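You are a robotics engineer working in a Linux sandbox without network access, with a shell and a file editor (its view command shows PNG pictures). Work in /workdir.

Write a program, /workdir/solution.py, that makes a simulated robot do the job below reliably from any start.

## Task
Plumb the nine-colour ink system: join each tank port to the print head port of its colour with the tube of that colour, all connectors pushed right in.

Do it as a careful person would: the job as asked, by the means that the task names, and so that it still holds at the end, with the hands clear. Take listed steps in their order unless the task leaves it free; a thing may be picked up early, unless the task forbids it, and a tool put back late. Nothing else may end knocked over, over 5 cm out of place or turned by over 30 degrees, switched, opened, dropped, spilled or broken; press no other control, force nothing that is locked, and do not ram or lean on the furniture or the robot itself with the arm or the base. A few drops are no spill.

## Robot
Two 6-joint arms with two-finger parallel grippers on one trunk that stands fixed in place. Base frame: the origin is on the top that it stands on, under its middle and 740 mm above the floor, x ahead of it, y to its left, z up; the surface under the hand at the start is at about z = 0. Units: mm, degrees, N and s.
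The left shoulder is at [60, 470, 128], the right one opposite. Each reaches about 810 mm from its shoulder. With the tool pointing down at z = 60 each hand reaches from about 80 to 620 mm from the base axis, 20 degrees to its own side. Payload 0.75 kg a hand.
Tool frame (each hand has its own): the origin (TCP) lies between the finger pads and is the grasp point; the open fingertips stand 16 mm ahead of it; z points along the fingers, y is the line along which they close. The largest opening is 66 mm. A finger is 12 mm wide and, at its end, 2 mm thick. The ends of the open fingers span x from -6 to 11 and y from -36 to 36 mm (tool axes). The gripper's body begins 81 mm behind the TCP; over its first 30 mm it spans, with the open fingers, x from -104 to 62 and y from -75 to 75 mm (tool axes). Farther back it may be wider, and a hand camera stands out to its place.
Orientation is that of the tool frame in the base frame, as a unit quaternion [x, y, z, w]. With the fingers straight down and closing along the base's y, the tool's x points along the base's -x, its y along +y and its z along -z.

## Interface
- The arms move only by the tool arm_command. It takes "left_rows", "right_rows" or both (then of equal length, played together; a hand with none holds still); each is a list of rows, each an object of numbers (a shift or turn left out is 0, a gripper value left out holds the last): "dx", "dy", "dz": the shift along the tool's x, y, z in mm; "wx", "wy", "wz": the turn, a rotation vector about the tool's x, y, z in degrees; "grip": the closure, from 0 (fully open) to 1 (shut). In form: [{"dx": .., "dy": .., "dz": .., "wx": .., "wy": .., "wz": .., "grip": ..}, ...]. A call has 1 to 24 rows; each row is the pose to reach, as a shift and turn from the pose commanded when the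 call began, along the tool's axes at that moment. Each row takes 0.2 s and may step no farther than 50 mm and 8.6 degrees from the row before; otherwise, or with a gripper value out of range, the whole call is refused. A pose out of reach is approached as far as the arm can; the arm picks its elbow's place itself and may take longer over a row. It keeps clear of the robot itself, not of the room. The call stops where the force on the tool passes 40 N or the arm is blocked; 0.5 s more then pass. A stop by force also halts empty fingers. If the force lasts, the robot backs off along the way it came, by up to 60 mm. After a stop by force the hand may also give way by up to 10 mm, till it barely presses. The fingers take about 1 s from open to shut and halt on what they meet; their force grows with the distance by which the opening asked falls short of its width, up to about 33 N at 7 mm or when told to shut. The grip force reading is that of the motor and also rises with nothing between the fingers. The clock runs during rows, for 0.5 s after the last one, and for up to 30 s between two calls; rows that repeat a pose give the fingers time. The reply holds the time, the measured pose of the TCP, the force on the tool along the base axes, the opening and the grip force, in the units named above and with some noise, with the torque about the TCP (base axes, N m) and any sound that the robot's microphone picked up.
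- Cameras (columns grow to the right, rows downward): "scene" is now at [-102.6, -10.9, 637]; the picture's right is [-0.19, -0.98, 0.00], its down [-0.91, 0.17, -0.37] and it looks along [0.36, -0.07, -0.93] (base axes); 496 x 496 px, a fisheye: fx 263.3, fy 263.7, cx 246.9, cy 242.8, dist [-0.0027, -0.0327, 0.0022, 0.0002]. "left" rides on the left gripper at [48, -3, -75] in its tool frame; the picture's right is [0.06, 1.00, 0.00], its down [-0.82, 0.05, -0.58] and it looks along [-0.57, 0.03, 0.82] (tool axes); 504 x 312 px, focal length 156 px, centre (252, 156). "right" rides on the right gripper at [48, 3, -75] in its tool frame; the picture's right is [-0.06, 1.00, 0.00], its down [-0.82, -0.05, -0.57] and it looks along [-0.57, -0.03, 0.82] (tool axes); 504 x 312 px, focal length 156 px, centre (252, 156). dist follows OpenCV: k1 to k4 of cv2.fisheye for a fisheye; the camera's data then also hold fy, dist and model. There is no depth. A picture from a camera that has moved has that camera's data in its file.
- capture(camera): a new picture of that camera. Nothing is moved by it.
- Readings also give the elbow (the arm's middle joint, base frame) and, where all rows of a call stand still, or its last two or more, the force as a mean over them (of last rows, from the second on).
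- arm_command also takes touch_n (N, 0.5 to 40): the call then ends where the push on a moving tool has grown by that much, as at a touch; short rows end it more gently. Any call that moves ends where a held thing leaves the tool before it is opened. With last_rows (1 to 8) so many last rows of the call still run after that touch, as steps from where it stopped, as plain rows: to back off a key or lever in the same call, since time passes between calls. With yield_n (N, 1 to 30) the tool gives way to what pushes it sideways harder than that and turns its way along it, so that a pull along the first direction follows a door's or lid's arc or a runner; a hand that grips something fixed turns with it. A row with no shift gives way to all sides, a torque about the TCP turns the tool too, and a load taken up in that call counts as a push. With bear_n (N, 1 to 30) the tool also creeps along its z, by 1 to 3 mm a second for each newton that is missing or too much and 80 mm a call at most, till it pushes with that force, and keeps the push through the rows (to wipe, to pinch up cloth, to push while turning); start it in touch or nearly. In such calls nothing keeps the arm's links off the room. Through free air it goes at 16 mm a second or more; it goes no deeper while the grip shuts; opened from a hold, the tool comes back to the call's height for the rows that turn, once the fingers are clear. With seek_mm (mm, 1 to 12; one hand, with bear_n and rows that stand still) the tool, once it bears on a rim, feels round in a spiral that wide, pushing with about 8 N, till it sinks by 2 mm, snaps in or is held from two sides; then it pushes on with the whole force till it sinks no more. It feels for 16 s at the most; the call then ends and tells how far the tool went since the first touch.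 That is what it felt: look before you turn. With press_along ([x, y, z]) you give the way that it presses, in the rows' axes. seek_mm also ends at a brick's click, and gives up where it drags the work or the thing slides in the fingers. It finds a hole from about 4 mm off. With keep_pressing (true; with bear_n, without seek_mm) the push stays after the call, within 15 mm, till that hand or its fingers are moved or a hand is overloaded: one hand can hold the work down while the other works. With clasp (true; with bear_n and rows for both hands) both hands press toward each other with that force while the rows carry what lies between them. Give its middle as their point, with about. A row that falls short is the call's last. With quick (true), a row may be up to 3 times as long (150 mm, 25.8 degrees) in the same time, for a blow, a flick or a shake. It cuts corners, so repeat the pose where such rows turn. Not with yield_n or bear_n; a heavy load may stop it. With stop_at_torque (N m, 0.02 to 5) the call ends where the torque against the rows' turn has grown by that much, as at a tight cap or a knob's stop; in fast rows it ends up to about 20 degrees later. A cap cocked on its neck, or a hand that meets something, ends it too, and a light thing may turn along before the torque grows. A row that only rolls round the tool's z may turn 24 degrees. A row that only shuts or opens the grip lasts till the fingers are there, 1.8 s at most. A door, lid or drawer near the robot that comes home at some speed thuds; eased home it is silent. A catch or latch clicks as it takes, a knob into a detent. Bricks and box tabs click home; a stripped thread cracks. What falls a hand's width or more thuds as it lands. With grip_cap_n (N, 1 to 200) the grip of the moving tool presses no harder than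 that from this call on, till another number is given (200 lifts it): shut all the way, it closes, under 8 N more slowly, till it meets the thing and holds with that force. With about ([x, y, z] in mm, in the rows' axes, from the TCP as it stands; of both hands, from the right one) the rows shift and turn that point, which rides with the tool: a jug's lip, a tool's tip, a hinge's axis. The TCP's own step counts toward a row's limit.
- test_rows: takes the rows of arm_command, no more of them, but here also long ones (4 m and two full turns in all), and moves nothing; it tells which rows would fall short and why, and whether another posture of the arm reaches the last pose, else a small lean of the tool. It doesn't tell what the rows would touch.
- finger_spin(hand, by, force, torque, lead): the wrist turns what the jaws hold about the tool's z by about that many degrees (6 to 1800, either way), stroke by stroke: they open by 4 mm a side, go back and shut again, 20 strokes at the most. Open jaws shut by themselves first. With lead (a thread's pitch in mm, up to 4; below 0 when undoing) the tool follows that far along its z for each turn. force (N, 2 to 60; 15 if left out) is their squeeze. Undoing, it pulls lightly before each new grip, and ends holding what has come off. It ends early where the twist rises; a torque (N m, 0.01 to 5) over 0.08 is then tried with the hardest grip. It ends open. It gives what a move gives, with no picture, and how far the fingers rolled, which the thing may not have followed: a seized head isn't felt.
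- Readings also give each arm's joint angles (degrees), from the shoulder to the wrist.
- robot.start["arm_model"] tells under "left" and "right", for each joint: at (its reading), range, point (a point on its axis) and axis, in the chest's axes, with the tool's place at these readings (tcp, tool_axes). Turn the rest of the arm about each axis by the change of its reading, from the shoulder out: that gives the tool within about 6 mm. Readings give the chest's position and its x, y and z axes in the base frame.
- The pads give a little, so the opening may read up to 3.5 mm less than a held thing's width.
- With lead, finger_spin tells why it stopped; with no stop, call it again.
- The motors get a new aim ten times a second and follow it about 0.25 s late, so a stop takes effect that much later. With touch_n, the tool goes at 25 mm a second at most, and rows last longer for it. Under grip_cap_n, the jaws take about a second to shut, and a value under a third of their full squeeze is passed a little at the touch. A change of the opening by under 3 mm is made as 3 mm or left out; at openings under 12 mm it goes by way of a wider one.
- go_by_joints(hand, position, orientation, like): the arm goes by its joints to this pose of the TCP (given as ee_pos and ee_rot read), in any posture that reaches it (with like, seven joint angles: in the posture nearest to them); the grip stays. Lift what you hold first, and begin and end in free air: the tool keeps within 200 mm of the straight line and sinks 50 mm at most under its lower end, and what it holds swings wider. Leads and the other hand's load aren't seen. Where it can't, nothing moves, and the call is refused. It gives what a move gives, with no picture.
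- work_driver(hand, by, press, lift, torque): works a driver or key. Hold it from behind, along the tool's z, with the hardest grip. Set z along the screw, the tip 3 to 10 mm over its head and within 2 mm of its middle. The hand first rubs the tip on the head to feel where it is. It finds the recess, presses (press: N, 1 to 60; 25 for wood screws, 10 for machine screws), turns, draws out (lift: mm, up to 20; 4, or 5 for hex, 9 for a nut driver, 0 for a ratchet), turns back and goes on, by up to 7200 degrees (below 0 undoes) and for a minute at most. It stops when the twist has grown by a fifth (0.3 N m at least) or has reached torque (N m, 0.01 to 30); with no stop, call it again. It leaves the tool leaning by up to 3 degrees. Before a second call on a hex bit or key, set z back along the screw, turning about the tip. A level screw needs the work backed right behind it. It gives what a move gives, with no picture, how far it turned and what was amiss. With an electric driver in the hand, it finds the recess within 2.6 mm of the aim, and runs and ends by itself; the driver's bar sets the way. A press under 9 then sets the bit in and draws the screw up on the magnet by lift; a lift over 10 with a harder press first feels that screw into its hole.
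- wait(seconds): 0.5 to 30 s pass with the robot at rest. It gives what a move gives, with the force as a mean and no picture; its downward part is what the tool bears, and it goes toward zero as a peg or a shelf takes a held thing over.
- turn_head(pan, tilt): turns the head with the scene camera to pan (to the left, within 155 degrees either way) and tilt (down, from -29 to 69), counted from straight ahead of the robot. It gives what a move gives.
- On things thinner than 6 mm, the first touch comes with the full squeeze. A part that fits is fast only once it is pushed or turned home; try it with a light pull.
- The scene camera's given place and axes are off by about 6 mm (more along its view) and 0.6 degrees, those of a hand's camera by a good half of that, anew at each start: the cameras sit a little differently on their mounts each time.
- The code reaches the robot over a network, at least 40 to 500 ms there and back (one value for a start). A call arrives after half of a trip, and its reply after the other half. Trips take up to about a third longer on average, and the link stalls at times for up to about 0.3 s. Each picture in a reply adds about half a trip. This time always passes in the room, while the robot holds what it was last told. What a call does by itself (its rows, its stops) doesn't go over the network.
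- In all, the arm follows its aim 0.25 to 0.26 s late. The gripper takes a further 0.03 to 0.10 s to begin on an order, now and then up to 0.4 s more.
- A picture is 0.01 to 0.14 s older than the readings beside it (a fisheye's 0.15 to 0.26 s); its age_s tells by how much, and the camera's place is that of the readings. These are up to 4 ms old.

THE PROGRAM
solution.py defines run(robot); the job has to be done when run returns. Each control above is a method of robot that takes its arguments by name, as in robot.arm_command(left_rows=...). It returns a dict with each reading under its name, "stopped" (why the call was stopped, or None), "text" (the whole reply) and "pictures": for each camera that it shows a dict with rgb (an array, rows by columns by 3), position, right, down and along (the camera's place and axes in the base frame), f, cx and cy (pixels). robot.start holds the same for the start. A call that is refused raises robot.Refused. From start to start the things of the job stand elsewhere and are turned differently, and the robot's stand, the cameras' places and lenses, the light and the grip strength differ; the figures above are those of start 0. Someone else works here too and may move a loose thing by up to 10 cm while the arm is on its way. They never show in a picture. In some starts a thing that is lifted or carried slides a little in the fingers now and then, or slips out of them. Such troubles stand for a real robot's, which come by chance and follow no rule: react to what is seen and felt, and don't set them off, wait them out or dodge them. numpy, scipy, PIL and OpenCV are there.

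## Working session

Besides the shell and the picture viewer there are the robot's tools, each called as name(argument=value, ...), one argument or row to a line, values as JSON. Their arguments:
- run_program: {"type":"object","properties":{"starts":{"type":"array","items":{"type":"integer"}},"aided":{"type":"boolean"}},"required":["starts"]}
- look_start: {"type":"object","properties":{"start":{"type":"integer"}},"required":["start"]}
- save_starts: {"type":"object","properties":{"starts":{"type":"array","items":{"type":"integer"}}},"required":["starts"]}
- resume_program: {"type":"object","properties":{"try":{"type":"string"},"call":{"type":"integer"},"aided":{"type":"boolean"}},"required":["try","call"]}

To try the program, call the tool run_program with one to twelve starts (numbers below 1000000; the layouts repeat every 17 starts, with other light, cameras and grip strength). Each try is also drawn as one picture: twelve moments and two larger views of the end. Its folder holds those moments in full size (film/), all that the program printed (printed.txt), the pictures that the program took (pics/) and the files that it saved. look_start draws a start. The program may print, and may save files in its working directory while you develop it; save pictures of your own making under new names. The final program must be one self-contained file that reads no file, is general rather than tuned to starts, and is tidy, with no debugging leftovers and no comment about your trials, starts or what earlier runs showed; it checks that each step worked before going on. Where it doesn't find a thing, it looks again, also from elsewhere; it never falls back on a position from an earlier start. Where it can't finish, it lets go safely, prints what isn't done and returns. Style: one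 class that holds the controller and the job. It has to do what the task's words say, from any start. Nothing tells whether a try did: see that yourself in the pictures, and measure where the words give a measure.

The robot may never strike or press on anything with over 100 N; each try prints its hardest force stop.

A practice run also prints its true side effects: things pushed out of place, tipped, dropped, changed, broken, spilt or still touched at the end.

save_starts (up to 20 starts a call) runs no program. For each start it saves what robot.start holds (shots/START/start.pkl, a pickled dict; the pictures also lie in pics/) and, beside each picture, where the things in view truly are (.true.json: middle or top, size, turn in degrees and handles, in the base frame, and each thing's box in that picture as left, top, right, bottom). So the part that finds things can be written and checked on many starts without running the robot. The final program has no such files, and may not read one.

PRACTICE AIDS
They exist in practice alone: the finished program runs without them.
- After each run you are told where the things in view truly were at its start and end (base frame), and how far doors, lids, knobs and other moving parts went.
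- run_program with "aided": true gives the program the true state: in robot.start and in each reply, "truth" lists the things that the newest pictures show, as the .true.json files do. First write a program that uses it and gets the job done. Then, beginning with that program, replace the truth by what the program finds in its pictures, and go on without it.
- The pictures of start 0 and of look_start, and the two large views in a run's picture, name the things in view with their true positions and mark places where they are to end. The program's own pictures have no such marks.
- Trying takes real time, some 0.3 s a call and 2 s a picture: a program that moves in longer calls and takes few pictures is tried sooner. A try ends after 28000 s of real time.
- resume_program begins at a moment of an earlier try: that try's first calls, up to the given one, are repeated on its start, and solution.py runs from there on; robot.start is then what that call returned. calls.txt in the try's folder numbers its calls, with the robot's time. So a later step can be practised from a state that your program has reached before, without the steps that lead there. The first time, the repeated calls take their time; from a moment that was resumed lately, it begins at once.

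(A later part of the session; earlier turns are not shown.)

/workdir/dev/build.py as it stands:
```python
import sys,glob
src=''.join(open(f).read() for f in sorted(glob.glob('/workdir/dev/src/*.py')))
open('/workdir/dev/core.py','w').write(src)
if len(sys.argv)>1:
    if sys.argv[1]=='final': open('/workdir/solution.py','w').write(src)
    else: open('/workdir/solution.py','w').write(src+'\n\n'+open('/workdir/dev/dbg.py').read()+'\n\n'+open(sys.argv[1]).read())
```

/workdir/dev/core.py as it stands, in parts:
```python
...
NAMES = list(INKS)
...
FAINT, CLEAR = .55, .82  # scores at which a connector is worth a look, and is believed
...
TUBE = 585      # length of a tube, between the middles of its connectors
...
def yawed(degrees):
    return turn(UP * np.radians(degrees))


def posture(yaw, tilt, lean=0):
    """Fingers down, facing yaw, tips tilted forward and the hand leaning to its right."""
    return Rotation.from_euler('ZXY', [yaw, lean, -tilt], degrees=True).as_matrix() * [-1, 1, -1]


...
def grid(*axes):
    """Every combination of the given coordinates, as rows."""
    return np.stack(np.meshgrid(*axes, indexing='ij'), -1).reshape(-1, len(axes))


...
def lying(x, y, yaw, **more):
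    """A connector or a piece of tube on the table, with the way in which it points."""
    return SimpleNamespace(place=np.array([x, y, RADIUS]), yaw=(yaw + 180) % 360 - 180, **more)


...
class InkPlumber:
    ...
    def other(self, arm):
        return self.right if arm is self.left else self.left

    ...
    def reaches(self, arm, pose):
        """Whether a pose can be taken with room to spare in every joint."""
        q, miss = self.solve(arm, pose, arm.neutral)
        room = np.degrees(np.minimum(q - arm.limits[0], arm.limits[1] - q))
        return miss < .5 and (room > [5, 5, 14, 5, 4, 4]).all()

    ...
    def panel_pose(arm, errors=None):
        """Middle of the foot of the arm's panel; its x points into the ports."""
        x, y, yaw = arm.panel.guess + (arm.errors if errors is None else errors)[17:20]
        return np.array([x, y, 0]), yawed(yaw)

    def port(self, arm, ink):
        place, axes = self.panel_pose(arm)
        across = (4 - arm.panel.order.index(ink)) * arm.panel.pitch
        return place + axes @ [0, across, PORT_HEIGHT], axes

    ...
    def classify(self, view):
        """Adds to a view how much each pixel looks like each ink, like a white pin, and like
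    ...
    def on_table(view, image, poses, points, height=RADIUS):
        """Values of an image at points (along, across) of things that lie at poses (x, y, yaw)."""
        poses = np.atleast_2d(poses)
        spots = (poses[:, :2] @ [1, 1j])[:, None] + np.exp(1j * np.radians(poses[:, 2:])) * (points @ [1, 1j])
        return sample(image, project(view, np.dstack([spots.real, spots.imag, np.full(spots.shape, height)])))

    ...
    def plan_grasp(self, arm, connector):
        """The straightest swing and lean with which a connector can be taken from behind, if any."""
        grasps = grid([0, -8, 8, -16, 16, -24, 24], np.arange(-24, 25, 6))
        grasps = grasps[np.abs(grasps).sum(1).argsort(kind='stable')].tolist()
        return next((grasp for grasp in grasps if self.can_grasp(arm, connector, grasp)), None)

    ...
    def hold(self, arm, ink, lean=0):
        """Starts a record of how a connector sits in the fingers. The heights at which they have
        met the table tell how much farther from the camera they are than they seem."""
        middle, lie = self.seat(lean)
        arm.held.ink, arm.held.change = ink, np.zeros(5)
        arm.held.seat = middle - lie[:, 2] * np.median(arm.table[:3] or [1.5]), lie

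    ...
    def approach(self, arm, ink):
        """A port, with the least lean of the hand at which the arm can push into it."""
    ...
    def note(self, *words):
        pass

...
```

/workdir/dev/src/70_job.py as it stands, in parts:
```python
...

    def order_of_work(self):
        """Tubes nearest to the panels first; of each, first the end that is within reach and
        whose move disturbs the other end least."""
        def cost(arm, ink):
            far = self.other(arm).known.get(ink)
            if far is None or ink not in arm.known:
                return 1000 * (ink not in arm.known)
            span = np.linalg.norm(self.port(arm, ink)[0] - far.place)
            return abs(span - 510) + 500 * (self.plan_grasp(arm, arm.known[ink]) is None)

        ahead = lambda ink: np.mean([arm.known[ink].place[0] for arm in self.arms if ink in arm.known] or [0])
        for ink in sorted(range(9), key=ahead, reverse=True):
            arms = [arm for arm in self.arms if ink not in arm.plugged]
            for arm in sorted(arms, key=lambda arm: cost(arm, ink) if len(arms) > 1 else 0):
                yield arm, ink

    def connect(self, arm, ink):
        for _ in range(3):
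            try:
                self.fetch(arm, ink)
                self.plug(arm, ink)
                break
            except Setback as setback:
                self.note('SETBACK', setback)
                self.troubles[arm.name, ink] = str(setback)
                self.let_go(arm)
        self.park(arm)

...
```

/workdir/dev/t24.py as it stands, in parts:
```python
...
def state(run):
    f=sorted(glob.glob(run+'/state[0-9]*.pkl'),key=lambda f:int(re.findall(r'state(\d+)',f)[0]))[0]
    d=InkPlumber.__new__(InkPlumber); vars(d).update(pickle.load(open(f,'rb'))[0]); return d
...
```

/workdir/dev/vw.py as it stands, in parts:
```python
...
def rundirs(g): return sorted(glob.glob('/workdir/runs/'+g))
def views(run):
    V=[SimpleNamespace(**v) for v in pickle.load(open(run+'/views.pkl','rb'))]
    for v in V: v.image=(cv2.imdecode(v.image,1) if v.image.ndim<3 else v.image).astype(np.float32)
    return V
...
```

View /workdir/pics/a.png

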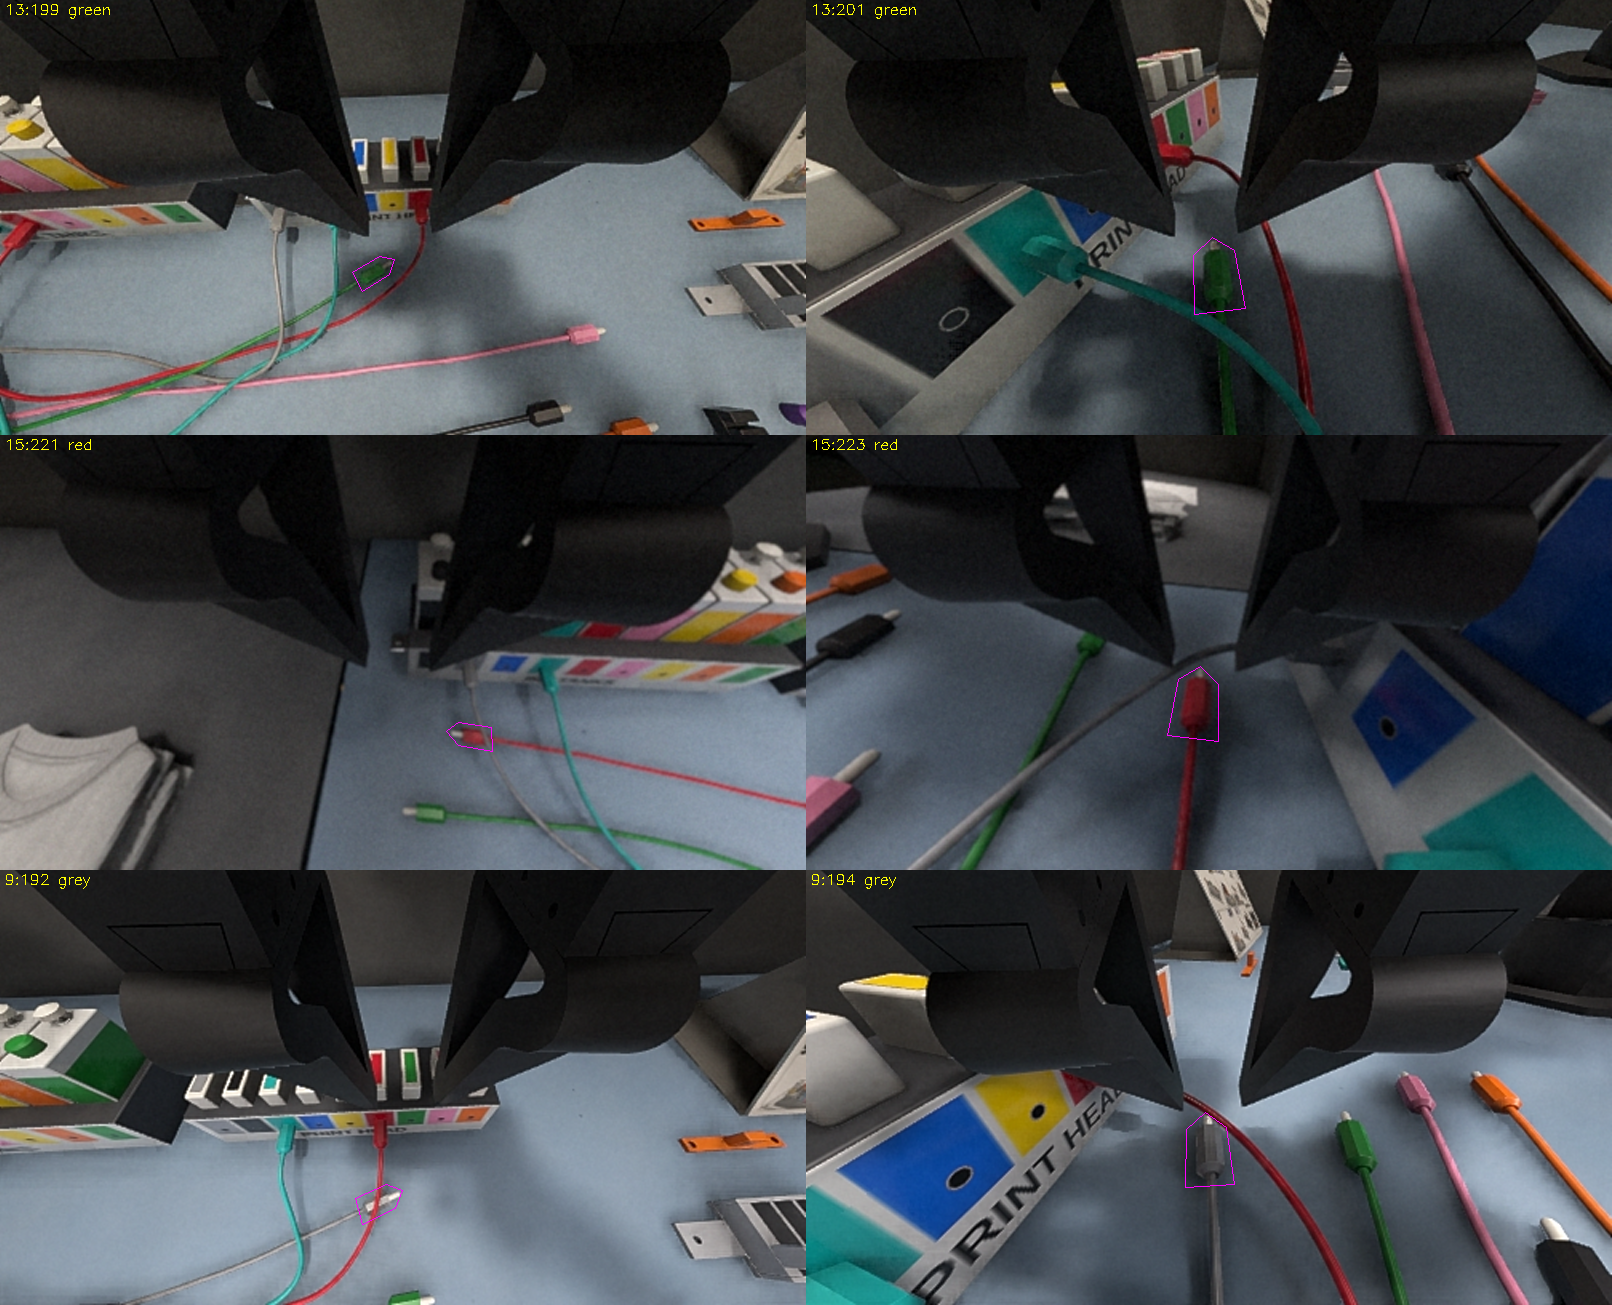

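```bash
cd /workdir/dev; cp -r src src_023; python3 - <<'EOF'
import re
p='src/70_job.py'; s=open(p).read()
a=s.index('    def order_of_work'); b=s.index('    def connect')
s=s[:a]+'''    def dragged(self, arm, ink):
        """Where the other end of a tube is likely to lie once the arm has plugged in its own."""
        far = self.other(arm).known[ink]
        span = np.linalg.norm(self.port(arm, ink)[0] - far.place)
        inward = max(span - 520, 0) + .3 * min(span - 500, 0)
        return lying(far.place[0], far.place[1] + arm.side * inward, far.yaw, score=far.score)

    def foresee(self, ink, done):
        """A tube's two connectors and its rough course, once the ends marked in done are plugged in."""
        ends = []
        for arm, plugged, opposite in zip(self.arms, done, done[::-1]):
            if plugged:
                place, axes = self.port(arm, ink)
                ends.append(lying(*(place - 13 * axes[:, 0])[:2], arm.panel.guess[2]))
            elif opposite and ink not in self.other(arm).plugged:
                ends.append(self.dragged(self.other(arm), ink))
            else:
                ends.append(arm.known[ink])
        first, last = (end.place for end in ends)
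        bow = np.sqrt(max(TUBE ** 2 - (first - last) @ (first - last), 100 ** 2)) / 2
        second, third = (end.place - bow * yawed(end.yaw)[:, 0] for end in ends)
        t = np.linspace(0, 1, 80)[:, None]
        return ends, (1 - t) ** 3 * first + 3 * t * (1 - t) * ((1 - t) * second + t * third) + t ** 3 * last

    @staticmethod
    def cover(connector, course, done):
        """How much a tube's course is in the way of the fingers at a loose connector, from 0 to 1."""
        gap = np.linalg.norm(course - connector.place + 5 * yawed(connector.yaw)[:, 0], axis=1).min()
        return np.exp(-(gap / 35) ** 2) if any(done) else .3 * np.exp(-(gap / 15) ** 2)

    def choose_end(self, candidates):
        """The end to plug in next, so that in all the tubes come to lie over loose ends the least.
        A table has an axis for each tube, along which none, one, the other or both ends are in."""
        stages = (0, 0), (1, 0), (0, 1), (1, 1)
        now = [(ink in self.left.plugged) + 2 * (ink in self.right.plugged) for ink in range(9)]
        tubes = [[self.foresee(ink, done) for done in stages] for ink in range(9)]
        along = lambda ink, values: np.float32(values).reshape(np.where(np.arange(9) == ink, 4, 1))
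        ahead = [np.mean([end.place[0] for end in tube[0][0]]) for tube in tubes]
        moves = {}
        for side, arm in enumerate(self.arms):
            for ink in set(range(9)) - arm.plugged:
                first, second = (tubes[ink][stage][0][side] for stage in (0, 2 - side))
                span = np.linalg.norm(self.port(arm, ink)[0] - tubes[ink][0][0][1 - side].place)
                alone = along(ink, [1, 0, 0, 0])
                cost = (alone * abs(span - 510) / 600 + 2 * (arm.known[ink].score < FAINT)
                        + along(ink, np.arange(4) == now[ink]) * self.awkwardness(arm, ink))
                for tube in set(range(9)) - {ink}:
                    before, after = (along(tube, [self.cover(end, course, done) for (_, course), done
                                                  in zip(tubes[tube], stages)]) for end in (first, second))
                    waiting = along(tube, [1, 0, 0, 0]) * max(0, ahead[tube] - ahead[ink]) / 1000
                    cost = cost + alone * before + (1 - alone) * after + waiting + along(tube, [0, .02, .02, 0])
                moves[side, ink] = cost.astype(np.float32)
        rest = np.full([4] * 9, np.inf, np.float32)
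        rest[(3,) * 9] = 0
        total = lambda side, ink: moves[side, ink] + rest.take(np.arange(4) | 1 << side, ink)
        for _ in moves:
            for move in moves:
                rest = np.minimum(rest, total(*move))
        side, ink = min(candidates, key=lambda move: total(*move)[tuple(now)])
        self.note('plan', '%.2f' % total(side, ink)[tuple(now)], '%.2f' % moves[side, ink][tuple(now)])
        return side, ink

    def awkwardness(self, arm, ink):
        """From 0 for a connector that can be taken straight from behind to .6 for one out of reach."""
        connector = arm.known[ink]
        if not hasattr(connector, 'grasp'):
            connector.grasp = self.plan_grasp(arm, connector)
        return .6 if connector.grasp is None else (np.abs(connector.grasp).sum() / 80) ** 2

'''+s[b:]
open(p,'w').write(s)
EOF
python3 build.py; cat > t27.py <<'EOF'
from t24 import *
import time
for run in rundirs(sys.argv[1]):
    if run[-10:] in('022_start0','022_start5','022_start6'): continue
    d=state(run); d.clears_robot=lambda *a: True
    if run.endswith('023_start9'): d.right.panel.guess[1]+=30; d.right.panel.order=[1,0,3,2,6,4,8,5,7]
    for arm in d.arms:
        for ink in range(9):
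            if ink not in arm.known: print('unknown',arm.name,ink); arm.known[ink]=lying(300,100+300*arm.side,90*arm.side,score=0)
    log=[]; d.note=lambda *a: log.append(a); out=[]; t=time.process_time()
    for k in range(18):
        side,ink=d.choose_end([(s,i) for s in (0,1) for i in range(9) if i not in d.arms[s].plugged]); arm=d.arms[side]; c=arm.known[ink]
        done=lambda i:[i in a.plugged for a in d.arms]
        cov=max(d.cover(c,d.foresee(i,done(i))[1],done(i)) for i in range(9) if i!=ink)
        out.append('%s%s(%d %d%s%s)'%('LR'[side],NAMES[ink],*c.place[:2],' c%.2f'%cov if cov>.1 else '',' g%s'%c.grasp if d.awkwardness(arm,ink)>.1 else ''))
        if ink not in d.other(arm).plugged: d.other(arm).known[ink]=d.dragged(arm,ink)
        arm.plugged.add(ink)
    print(run[-10:],log[0],'%.1fs'%(time.process_time()-t),' '.join(out),flush=True)
EOF
python3 t27.py '02[23]*'
```

```text
022_start1 ('plan', '2.01', '0.11') 2.6s Lteal(466 377) Rteal(443 -179) Rred(425 -155) Lred(427 408) Rgreen(365 -155) Lpink(359 506) Rpink(337 -111 c0.28) Lgreen(367 368) Rgrey(397 -216) Lorange(275 289) Lgrey(398 415) Rblack(292 -103 c0.24) Lblack(309 478) Rorange(360 -285) Rblue(245 -156) Lblue(247 410) Lyellow(210 447) Ryellow(120 -127)
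022_start2 ('plan', '2.47', '0.23') 3.7s Lred(415 500) Lteal(424 440) Rteal(459 -153) Rred(413 -120) Rgrey(350 -215) Lpink(360 477) Rpink(345 -141) Rgreen(310 -191) Rblue(286 -86) Rblack(304 -86 c0.11) Lgreen(346 350 c0.19) Lgrey(400 413) Lblue(255 408) Lorange(278 360) Lblack(108 404 gNone) Rorange(240 -227) Lyellow(207 387) Ryellow(114 -152)
022_start4 ('plan', '1.68', '0.11') 3.6s Lteal(442 368) Rteal(456 -185) Lred(399 448) Rred(425 -150) Rgrey(391 -182) Lpink(329 398) Lgrey(390 437) Rpink(331 -191) Lgreen(353 460) Rblack(296 -109) Lblack(239 465) Rgreen(357 -180) Lyellow(285 474) Lorange(268 400) Rorange(271 -203) Ryellow(172 -109) Rblue(232 -173) Lblue(205 386)
023_start0 ('plan', '2.16', '0.23') 3.2s Rred(435 -83) Lred(445 404) Rteal(471 -221) Rgreen(362 -178) Lgreen(378 363 c0.12) Lteal(441 386) Rgrey(396 -187) Lgrey(391 438) Rblack(307 -159) Lblack(367 439) Lpink(284 478) Rpink(325 -136 c0.29) Lorange(277 369) Rorange(285 -233) Lblue(241 464) Rblue(240 -84) Lyellow(151 356) Ryellow(222 -221)
23_start11 ('plan', '1.54', '0.15') 3.0s Lteal(441 409) Rteal(446 -173) Rred(427 -102) Lred(425 403) Rgrey(377 -202) Lgreen(349 471) Rgreen(367 -176) Lpink(328 354) Lgrey(387 423) Rpink(313 -228) Rblack(289 -157) Lblack(295 436) Rblue(237 -220) Lorange(247 442) Lblue(221 363) Rorange(141 -139) Lyellow(182 460) Ryellow(204 -136)
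23_start13 ('plan', '2.17', '0.10') 2.8s Lteal(439 362) Rteal(470 -182) Lred(387 443) Rred(416 -157) Lgreen(301 506) Rgreen(436 -139 c0.38) Lpink(333 332 c0.18) Rpink(367 -243) Rgrey(383 -198) Lgrey(380 427) Rblack(316 -195) Lblack(296 410) Lorange(255 325) Rorange(301 -262) Rblue(227 -132) Lblue(213 396) Lyellow(175 483) Ryellow(165 -113)
23_start15 ('plan', '1.82', '0.13') 2.7s Lteal(451 417) Rgrey(425 -238) Rteal(448 -159) Lred(434 476) Rred(417 -127) Rgreen(341 -123) Lgreen(372 373) Lpink(320 359) Lgrey(466 392 c0.12 gNone) Rpink(280 -211) Rblack(312 -134 c0.16) Lblack(261 446) Ryellow(240 -275) Lyellow(234 315) Lorange(209 496) Rorange(153 -101) Rblue(182 -147) Lblue(191 387)
023_start5 ('plan', '1.38', '0.08') 2.9s Rteal(452 -123) Lteal(468 464) Rred(406 -169) Lred(408 395) Rgreen(353 -166 c0.14) Lgreen(365 358) Lpink(335 395) Rpink(323 -198) Rgrey(362 -245) Lgrey(391 392) Rblack(286 -163) Lblack(289 432) Lblue(334 478) Lyellow(178 328) Ryellow(266 -250) Rblue(228 -81) Lorange(234 455) Rorange(158 -137)
unknown left 3
023_start6 ('plan', '3.16', '0.08') 2.6s Rred(409 -153) Lred(422 412) Lteal(300 400) Rteal(458 -184) Rgreen(350 -154) Lgreen(362 373) Rgrey(388 -206) Lpink(330 382) Lgrey(390 422) Rpink(272 -198) Lorange(225 477) Rorange(262 -141) Rblack(173 -99) Lblack(267 478) Ryellow(252 -257) Lyellow(176 317) Rblue(225 -156) Lblue(244 419)
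023_start7 ('plan', '1.96', '0.13') 3.6s Lred(408 476) Rred(422 -120 c0.13) Rteal(465 -126) Rgreen(448 -197) Lgreen(353 382) Lteal(440 476) Rgrey(372 -119 c0.21) Lgrey(373 495) Lpink(305 459) Rpink(329 -136) Ryellow(318 -207) Rblack(255 -85) Lblack(184 473 c0.14) Rblue(160 -86) Lblue(201 435) Lyellow(203 368) Lorange(267 550) Rorange(178 -54)
023_start9 ('plan', '1.75', '0.17') 2.8s Lteal(452 388) Rteal(407 -179) Rgrey(453 -135) Lred(435 459) Rred(425 -150) Lgrey(396 379) Rblack(293 -95) Lblack(394 487) Lgreen(356 452) Rgreen(351 -191) Lpink(317 403) Rpink(311 -192) Lorange(265 389) Rorange(264 -216) Lblue(229 480) Rblue(206 -68) Lyellow(182 418) Ryellow(160 -169)
```

```bash
cd /workdir/dev; grep -n -E "^(#3(2[5-9]|3[0-7]) |> 3(2[5-9]|3[0-7]) )" ../runs/023_start13/notes.txt | cut -c1-220; grep -h "heard" ../runs/02*/notes.txt | grep -o "heard: [a-z, ]*" | sort | uniq -c; grep -h "held thing left" ../runs/0*/notes.txt | grep "^#" | cut -c1-330 | head
```

```text
747:#325 arm_command {'right_rows': 3} t 506.9 real 2.6 
749:#326 arm_command {'right_rows': 3} t 508.2 real 1.8 
751:> 326 before [-3.7 -0.7  0.4]
752:#327 arm_command {'right_rows': 3} t 509.6 real 1.6 
754:> 327 before [-2.8 -0.2 -0.1]
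755:#328 arm_command {'right_rows': 3} t 510.9 real 2.0 
757:> 328 tap [ 1.1  0.3 -0.4] [-8.  -6.1  0.3]
758:#329 arm_command {'right_rows': 4} t 512.6 real 1.8 
759:> 329 push 6 [ 2.3  0.3 -0.1] [-8.  -2.4 -0.8] False
760:#330 arm_command {'right_rows': 4} t 514.1 real 2.7 
761:> 330 push 11 [4.9 0.3 0.9] [-13.   -1.3  -0.9] False
762:#331 arm_command {'right_rows': 4} t 515.7 real 3.1 
763:> 331 push 15 [6.2 0.4 1. ] [-20.7  -4.5  -0.4] False
764:#332 arm_command {'right_rows': 4} t 517.2 real 2.3 
765:> 332 push 19 [6.9 0.6 0.9] [-27.5  -3.8  -1.1] False
766:#333 arm_command {'right_rows': 4} t 518.8 real 2.4 
767:> 333 push 23 [9.7 0.2 0.7] [-24.9  -0.7  -1.5] False
768:#334 arm_command {'right_rows': 1} t 519.7 real 2.8 heard: snap
769:#335 arm_command {'right_rows': 3} t 521.1 real 2.9 heard: pop
770:> 335 TEXT heard: pop
772:#336 arm_command {'right_rows': 3} t 522.5 real 2.5 
774:#337 capture {'camera': 'right'} t None real 0.8 
776:> 337 held [ 0.7  1.  -0.2 -0.   2.7] [ 39 103]
777:> 337 hole [-0.2  0. ] 0.36
      6 heard: pop
      2 heard: pop 
    290 heard: snap
      2 heard: thud 
#450 arm_command {'left_rows': 3} t 753.1 real 4.0 stopped in row 3 (left hand): the held thing left the tool; the commanded pose is now the measured one
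#81 arm_command {'left_rows': 5} t 135.5 real 3.1 stopped in row 4 (left hand): the held thing left the tool; the commanded pose is now the measured one
#80 arm_command {'left_rows': 5} t 148.6 real 2.9 stopped in row 3 (left hand): the held thing left the tool; the commanded pose is now the measured one
#97 arm_command {'left_rows': 5} t 179.8 real 2.2 stopped in row 3 (left hand): the held thing left the tool; the commanded pose is now the measured one
#114 arm_command {'left_rows': 5} t 211.0 real 2.3 stopped in row 3 (left hand): the held thing left the tool; the commanded pose is now the measured one
#229 arm_command {'left_rows': 5} t 391.5 real 9.1 heard: thud | stopped in row 5 (left hand): the held thing left the tool; the commanded pose is now the measured one
#85 arm_command {'left_rows': 3} t 157.7 real 5.2 stopped in row 3 (left hand): the held thing left the tool; the commanded pose is now the measured one
```

```bash
cd /workdir/dev; grep -n -A40 -E "^#78 " ../runs/023_start6/notes.txt | cut -c1-250
```

```text
158:#78 arm_command {'left_rows': 1} t 143.8 real 1.0 
159-    left at [467.8 395.5  24. ] err [-1.9  0.2  4.2] [-0.  -0.1  0.1] F [-15.8   1.3  13.6] w 24.8 way [-1  1 -1 -1 -1  1] trim [-1.4  0.1 -0.9]
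160-#79 arm_command {'left_rows': 1} t 145.1 real 2.8 
161-> 79 closed table 1.8 3.9 12.2 33.3
162-#80 arm_command {'left_rows': 6} t 147.2 real 6.1 
163-    left at [453.  397.6 101.5] err [-1.  -0.3  0.8] [-0.2 -0.3  0.2] F [-0.1  0.5 -4.7] w 12.2 way [ 1 -1 -1  1  1 -1] trim [-1.4  0.1 -0.9]
164-#81 arm_command {'left_rows': 17} t 151.6 real 7.8 
165-    left at [441.8 333.   55.9] err [-0.2 -0.4 -0.6] [0.1 0.1 0. ] F [ 0.4 -0.6  2.5] w 12.2 way [ 1  1  1 -1 -1  1] trim [0. 0. 0.]
166-#82 arm_command {'left_rows': 3} t 153.1 real 2.5 
167-    left at [452.  333.8  56.6] err [1.  0.4 0. ] [-0.   0.1  0.1] F [-5.   2.1  0. ] w 12.2 way [-1  1 -1  1  1 -1] trim [0. 0. 0.]
168-#83 arm_command {'left_rows': 3} t 154.7 real 2.5 
169-    left at [460.1 332.3  57. ] err [ 0.1 -1.1  0.4] [-0.1  0.1  0.1] F [-5.9  1.3 -0.5] w 12.2 way [-1  1 -1  1  1 -1] trim [-1.  -0.4 -0. ]
170-#84 capture {'camera': 'left'} t None real 0.9 
171-    sight 48 [-0.3 -0.4 -0.3 -0.1 -0.2 -0.2] [ -0.2   0.5  -0.1   0.6  -1.3   4.8  -0.1   0.1  -0.    0.2  -0.1   0.   -0.1  -0.7   0.4  -2.3   2.8   1.1 -14.6   0. ]
172-> 84 held [-0.7  1.1  0.2 -0.1  3.9] [115 119]
173-> 84 hole [-0.1 -0. ] 0.45
174-#85 arm_command {'left_rows': 3} t 157.7 real 5.2 stopped in row 3 (left hand): the held thing left the tool; the commanded pose is now the measured one
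175-> 85 TEXT stopped in row 3 (left hand): the held thing left the tool; the commanded pose is now the measured one
176-    left at [467.  330.5  56.3] err [-0.3 -0.2 -0. ] [0.1 0.1 0.1] F [-1.9  0.7  0. ] w 0.0 way [0 0 0 0 0 0] trim [-1.1  0.3 -0.3]
177-#86 arm_command {'left_rows': 3} t 159.3 real 0.8 
178-    left at [469.8 330.9  54.5] err [-1.   0.2 -1.9] [-0.   0.3  0.2] F [-6.6  2.9  0.5] w 0.0 way [-1  1 -1  1 -1 -1] trim [-0.9  0.4 -0.2]
179-> 86 before [-5.1  0.3 -2. ]
180-#87 arm_command {'left_rows': 3} t 161.0 real 1.2 
181-    left at [471.3 331.1  54.4] err [-1.   0.4 -2. ] [-0.1  0.3  0.2] F [-5.7  1.9 -0.7] w 0.0 way [-1  1 -1  1  1 -1] trim [-0.3  0.3  0.9]
182-> 87 before [-3.6  0.5 -2.1]
183-#88 arm_command {'left_rows': 3} t 162.5 real 1.0 
184-    left at [476.3 331.1  55.9] err [-0.5  0.4 -0.5] [-0.1  0.3  0.1] F [-6.   1.8 -0.8] w 0.0 way [-1  1 -1  1  1 -1] trim [0.3 0.  2.1]
185-> 88 tap [ 1.4  0.4 -0.6] [-6.   1.8 -0.8]
186-#89 arm_command {'left_rows': 4} t 164.3 real 1.2 
187-> 89 push 6 [ 4.8  2.5 -0.6] [-6.2  1.5  1.4] False
188-#90 arm_command {'left_rows': 4} t 166.0 real 2.1 
189-> 90 push 11 [11.7  6.3  2.3] [-4.9  1.1  1.5] False
190-#91 arm_command {'left_rows': 4} t 167.7 real 1.4 
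191-> 91 push 15 [16.5  8.2  3.9] [-20.3   1.7   3.7] False
192-#92 arm_command {'left_rows': 4} t 169.5 real 1.5 
193-> 92 push 19 [16.4  8.   3.6] [-36.5   5.    9.5] False
194-#93 arm_command {'left_rows': 4} t 170.7 real 0.9 stopped in row 2 (left hand): the force on the tool passed its limit at 40 N (the readings are from after the stop); the commanded pose is now the measured one
195-> 93 TEXT stopped in row 2 (left hand): the force on the tool passed its limit at 40 N (the readings are from after the stop); the commanded pose is now the measured one
196-> 93 push 23 [16.4  8.3  3.6] [-2.2  0.8 -0.4] False
197-#94 arm_command {'left_rows': 1} t 171.8 real 0.8 
198-#95 arm_command {'left_rows': 4} t 173.4 real 1.2 
```

```bash
cd /workdir/dev; cat > t28.py <<'EOF'
from t24 import *
for run in rundirs('023_start[79]')+rundirs('022_start2'):
    d=state(run)
    for arm in d.arms:
        arm.held=SimpleNamespace(); d.hold(arm,0)
        o,f=d.panel_pose(arm); s=arm.side
        print(run[-10:],arm.name,o,[d.approach(arm,i).lean for i in arm.panel.order],[[l for l in range(0,45,5) if d.reaches(arm,(o+f@[-70,-s*a*arm.panel.pitch,65],f@posture(0,22,-s*l)))][:1] for a in (-4,4,5)])
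EOF
python3 t28.py; cat > t26.py <<'EOF'
from t24 import *
R=[]
for run in rundirs('02[23]*'):
    if run[-10:] in('022_start0','022_start5','022_start6'): continue
    V=views(run); d=state(run); prev=None
    for v in V:
        f=getattr(v,'found',[])
        if v.by=='look_down' and len(f)==1 and f[0][1] and f[0][1].score>.82:
            ink,c=f[0][:2]; d.classify(v)
            al=np.arange(-36,23,2.)
            T=d.on_table(v,np.maximum(v.taken,v.inks[...,:2].max(-1)),[*c.place[:2],c.yaw],grid(al,[-17,-15,-13,-11,11,13,15,17]),6)[0].reshape(len(al),2,4)
            m=T.max(0).mean(1)
            if run.endswith('start7') and ink==1 and v.n>250: continue
            R.append((m.min(),m.max(),run.split('/')[-1],v.n,v.arm.name[0],NAMES[ink],c.score,c.place[:2],c.yaw))
R.sort(key=lambda r:-r[0]); print(len(R))
for r in R[:26]: print('%.2f %.2f %s %d %s %s %.2f %s %d'%r)
EOF
python3 t26.py
```

```text
023_start7 left [485.4 345.5   0. ] [0, 0, 0, 0, 0, 0, 0, 0, 0] [[0], [0], [0]]
023_start7 right [499.2 -31.    0. ] [30, 20, 10, 5, 0, 0, 0, 0, 0] [[0], [20], [25]]
023_start9 left [494.6 294.2   0. ] [0, 0, 0, 0, 0, 0, 0, 0, 0] [[0], [0], [0]]
023_start9 right [ 492.3 -115.5    0. ] [5, 0, 0, 0, 0, 0, 0, 0, 0] [[0], [0], [0]]
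022_start2 left [495.9 291.9   0. ] [0, 0, 0, 0, 0, 0, 0, 0, 0] [[0], [0], [0]]
022_start2 right [501.2 -86.7   0. ] [15, 5, 0, 0, 0, 0, 0, 0, 0] [[0], [0], [10]]
217
1.00 1.00 023_start9 192 r grey 1.03 [ 426.8 -113.1] -70
1.00 1.00 023_start9 205 r grey 1.09 [ 431.7 -110.9] -68
0.99 1.00 023_start7 248 r grey 1.13 [373.5 -64.7] -89
0.55 0.77 023_start15 221 l red 1.24 [436.2 408.7] 84
0.50 1.00 023_start9 1090 l grey 1.37 [387.6 254.4] 88
0.49 1.00 023_start11 173 r grey 1.39 [ 381.6 -104.1] -87
0.41 1.00 023_start9 1096 l grey 1.34 [387.6 256.5] 86
0.38 1.00 023_start9 226 r grey 1.26 [247.5 -38.8] -133
0.37 0.82 023_start15 237 l red 1.10 [434.9 407. ] 78
0.26 0.28 023_start13 199 r green 1.32 [436.1 -57.6] -61
0.25 1.00 023_start6 418 r blue 1.42 [ 220.8 -157.1] -117
0.11 1.00 023_start13 441 l green 1.42 [319.1 348.9] 98
0.06 0.18 022_start2 355 l orange 1.31 [282.  327.8] 103
0.06 0.10 023_start13 299 r green 1.37 [456.6 -61.6] -18
0.05 1.00 023_start7 319 l yellow 1.48 [206.5 370. ] 98
0.03 1.00 022_start1 277 r pink 1.32 [ 343.6 -107.1] -96
0.02 1.00 022_start4 122 l red 1.36 [405.6 409.8] 89
0.02 1.00 023_start7 401 r orange 1.34 [173.6 -64.6] -98
0.02 0.63 023_start15 304 l red 1.08 [436.3 401.3] 62
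0.02 0.09 023_start7 374 l orange 1.33 [270.4 548.6] 82
0.02 0.11 023_start5 510 r orange 1.18 [ 168.4 -162.6] -145
0.02 0.85 023_start7 461 l black 1.13 [188.3 433. ] 118
0.01 0.87 023_start15 731 l red 1.21 [435.2 394.3] 58
0.01 0.07 023_start15 704 r orange 1.31 [181.1 -39.4] -127
0.01 0.70 023_start9 47 r red 1.44 [ 425.6 -130.2] -91
0.01 0.03 022_start4 419 l yellow 1.41 [288.8 474.8] 79
```

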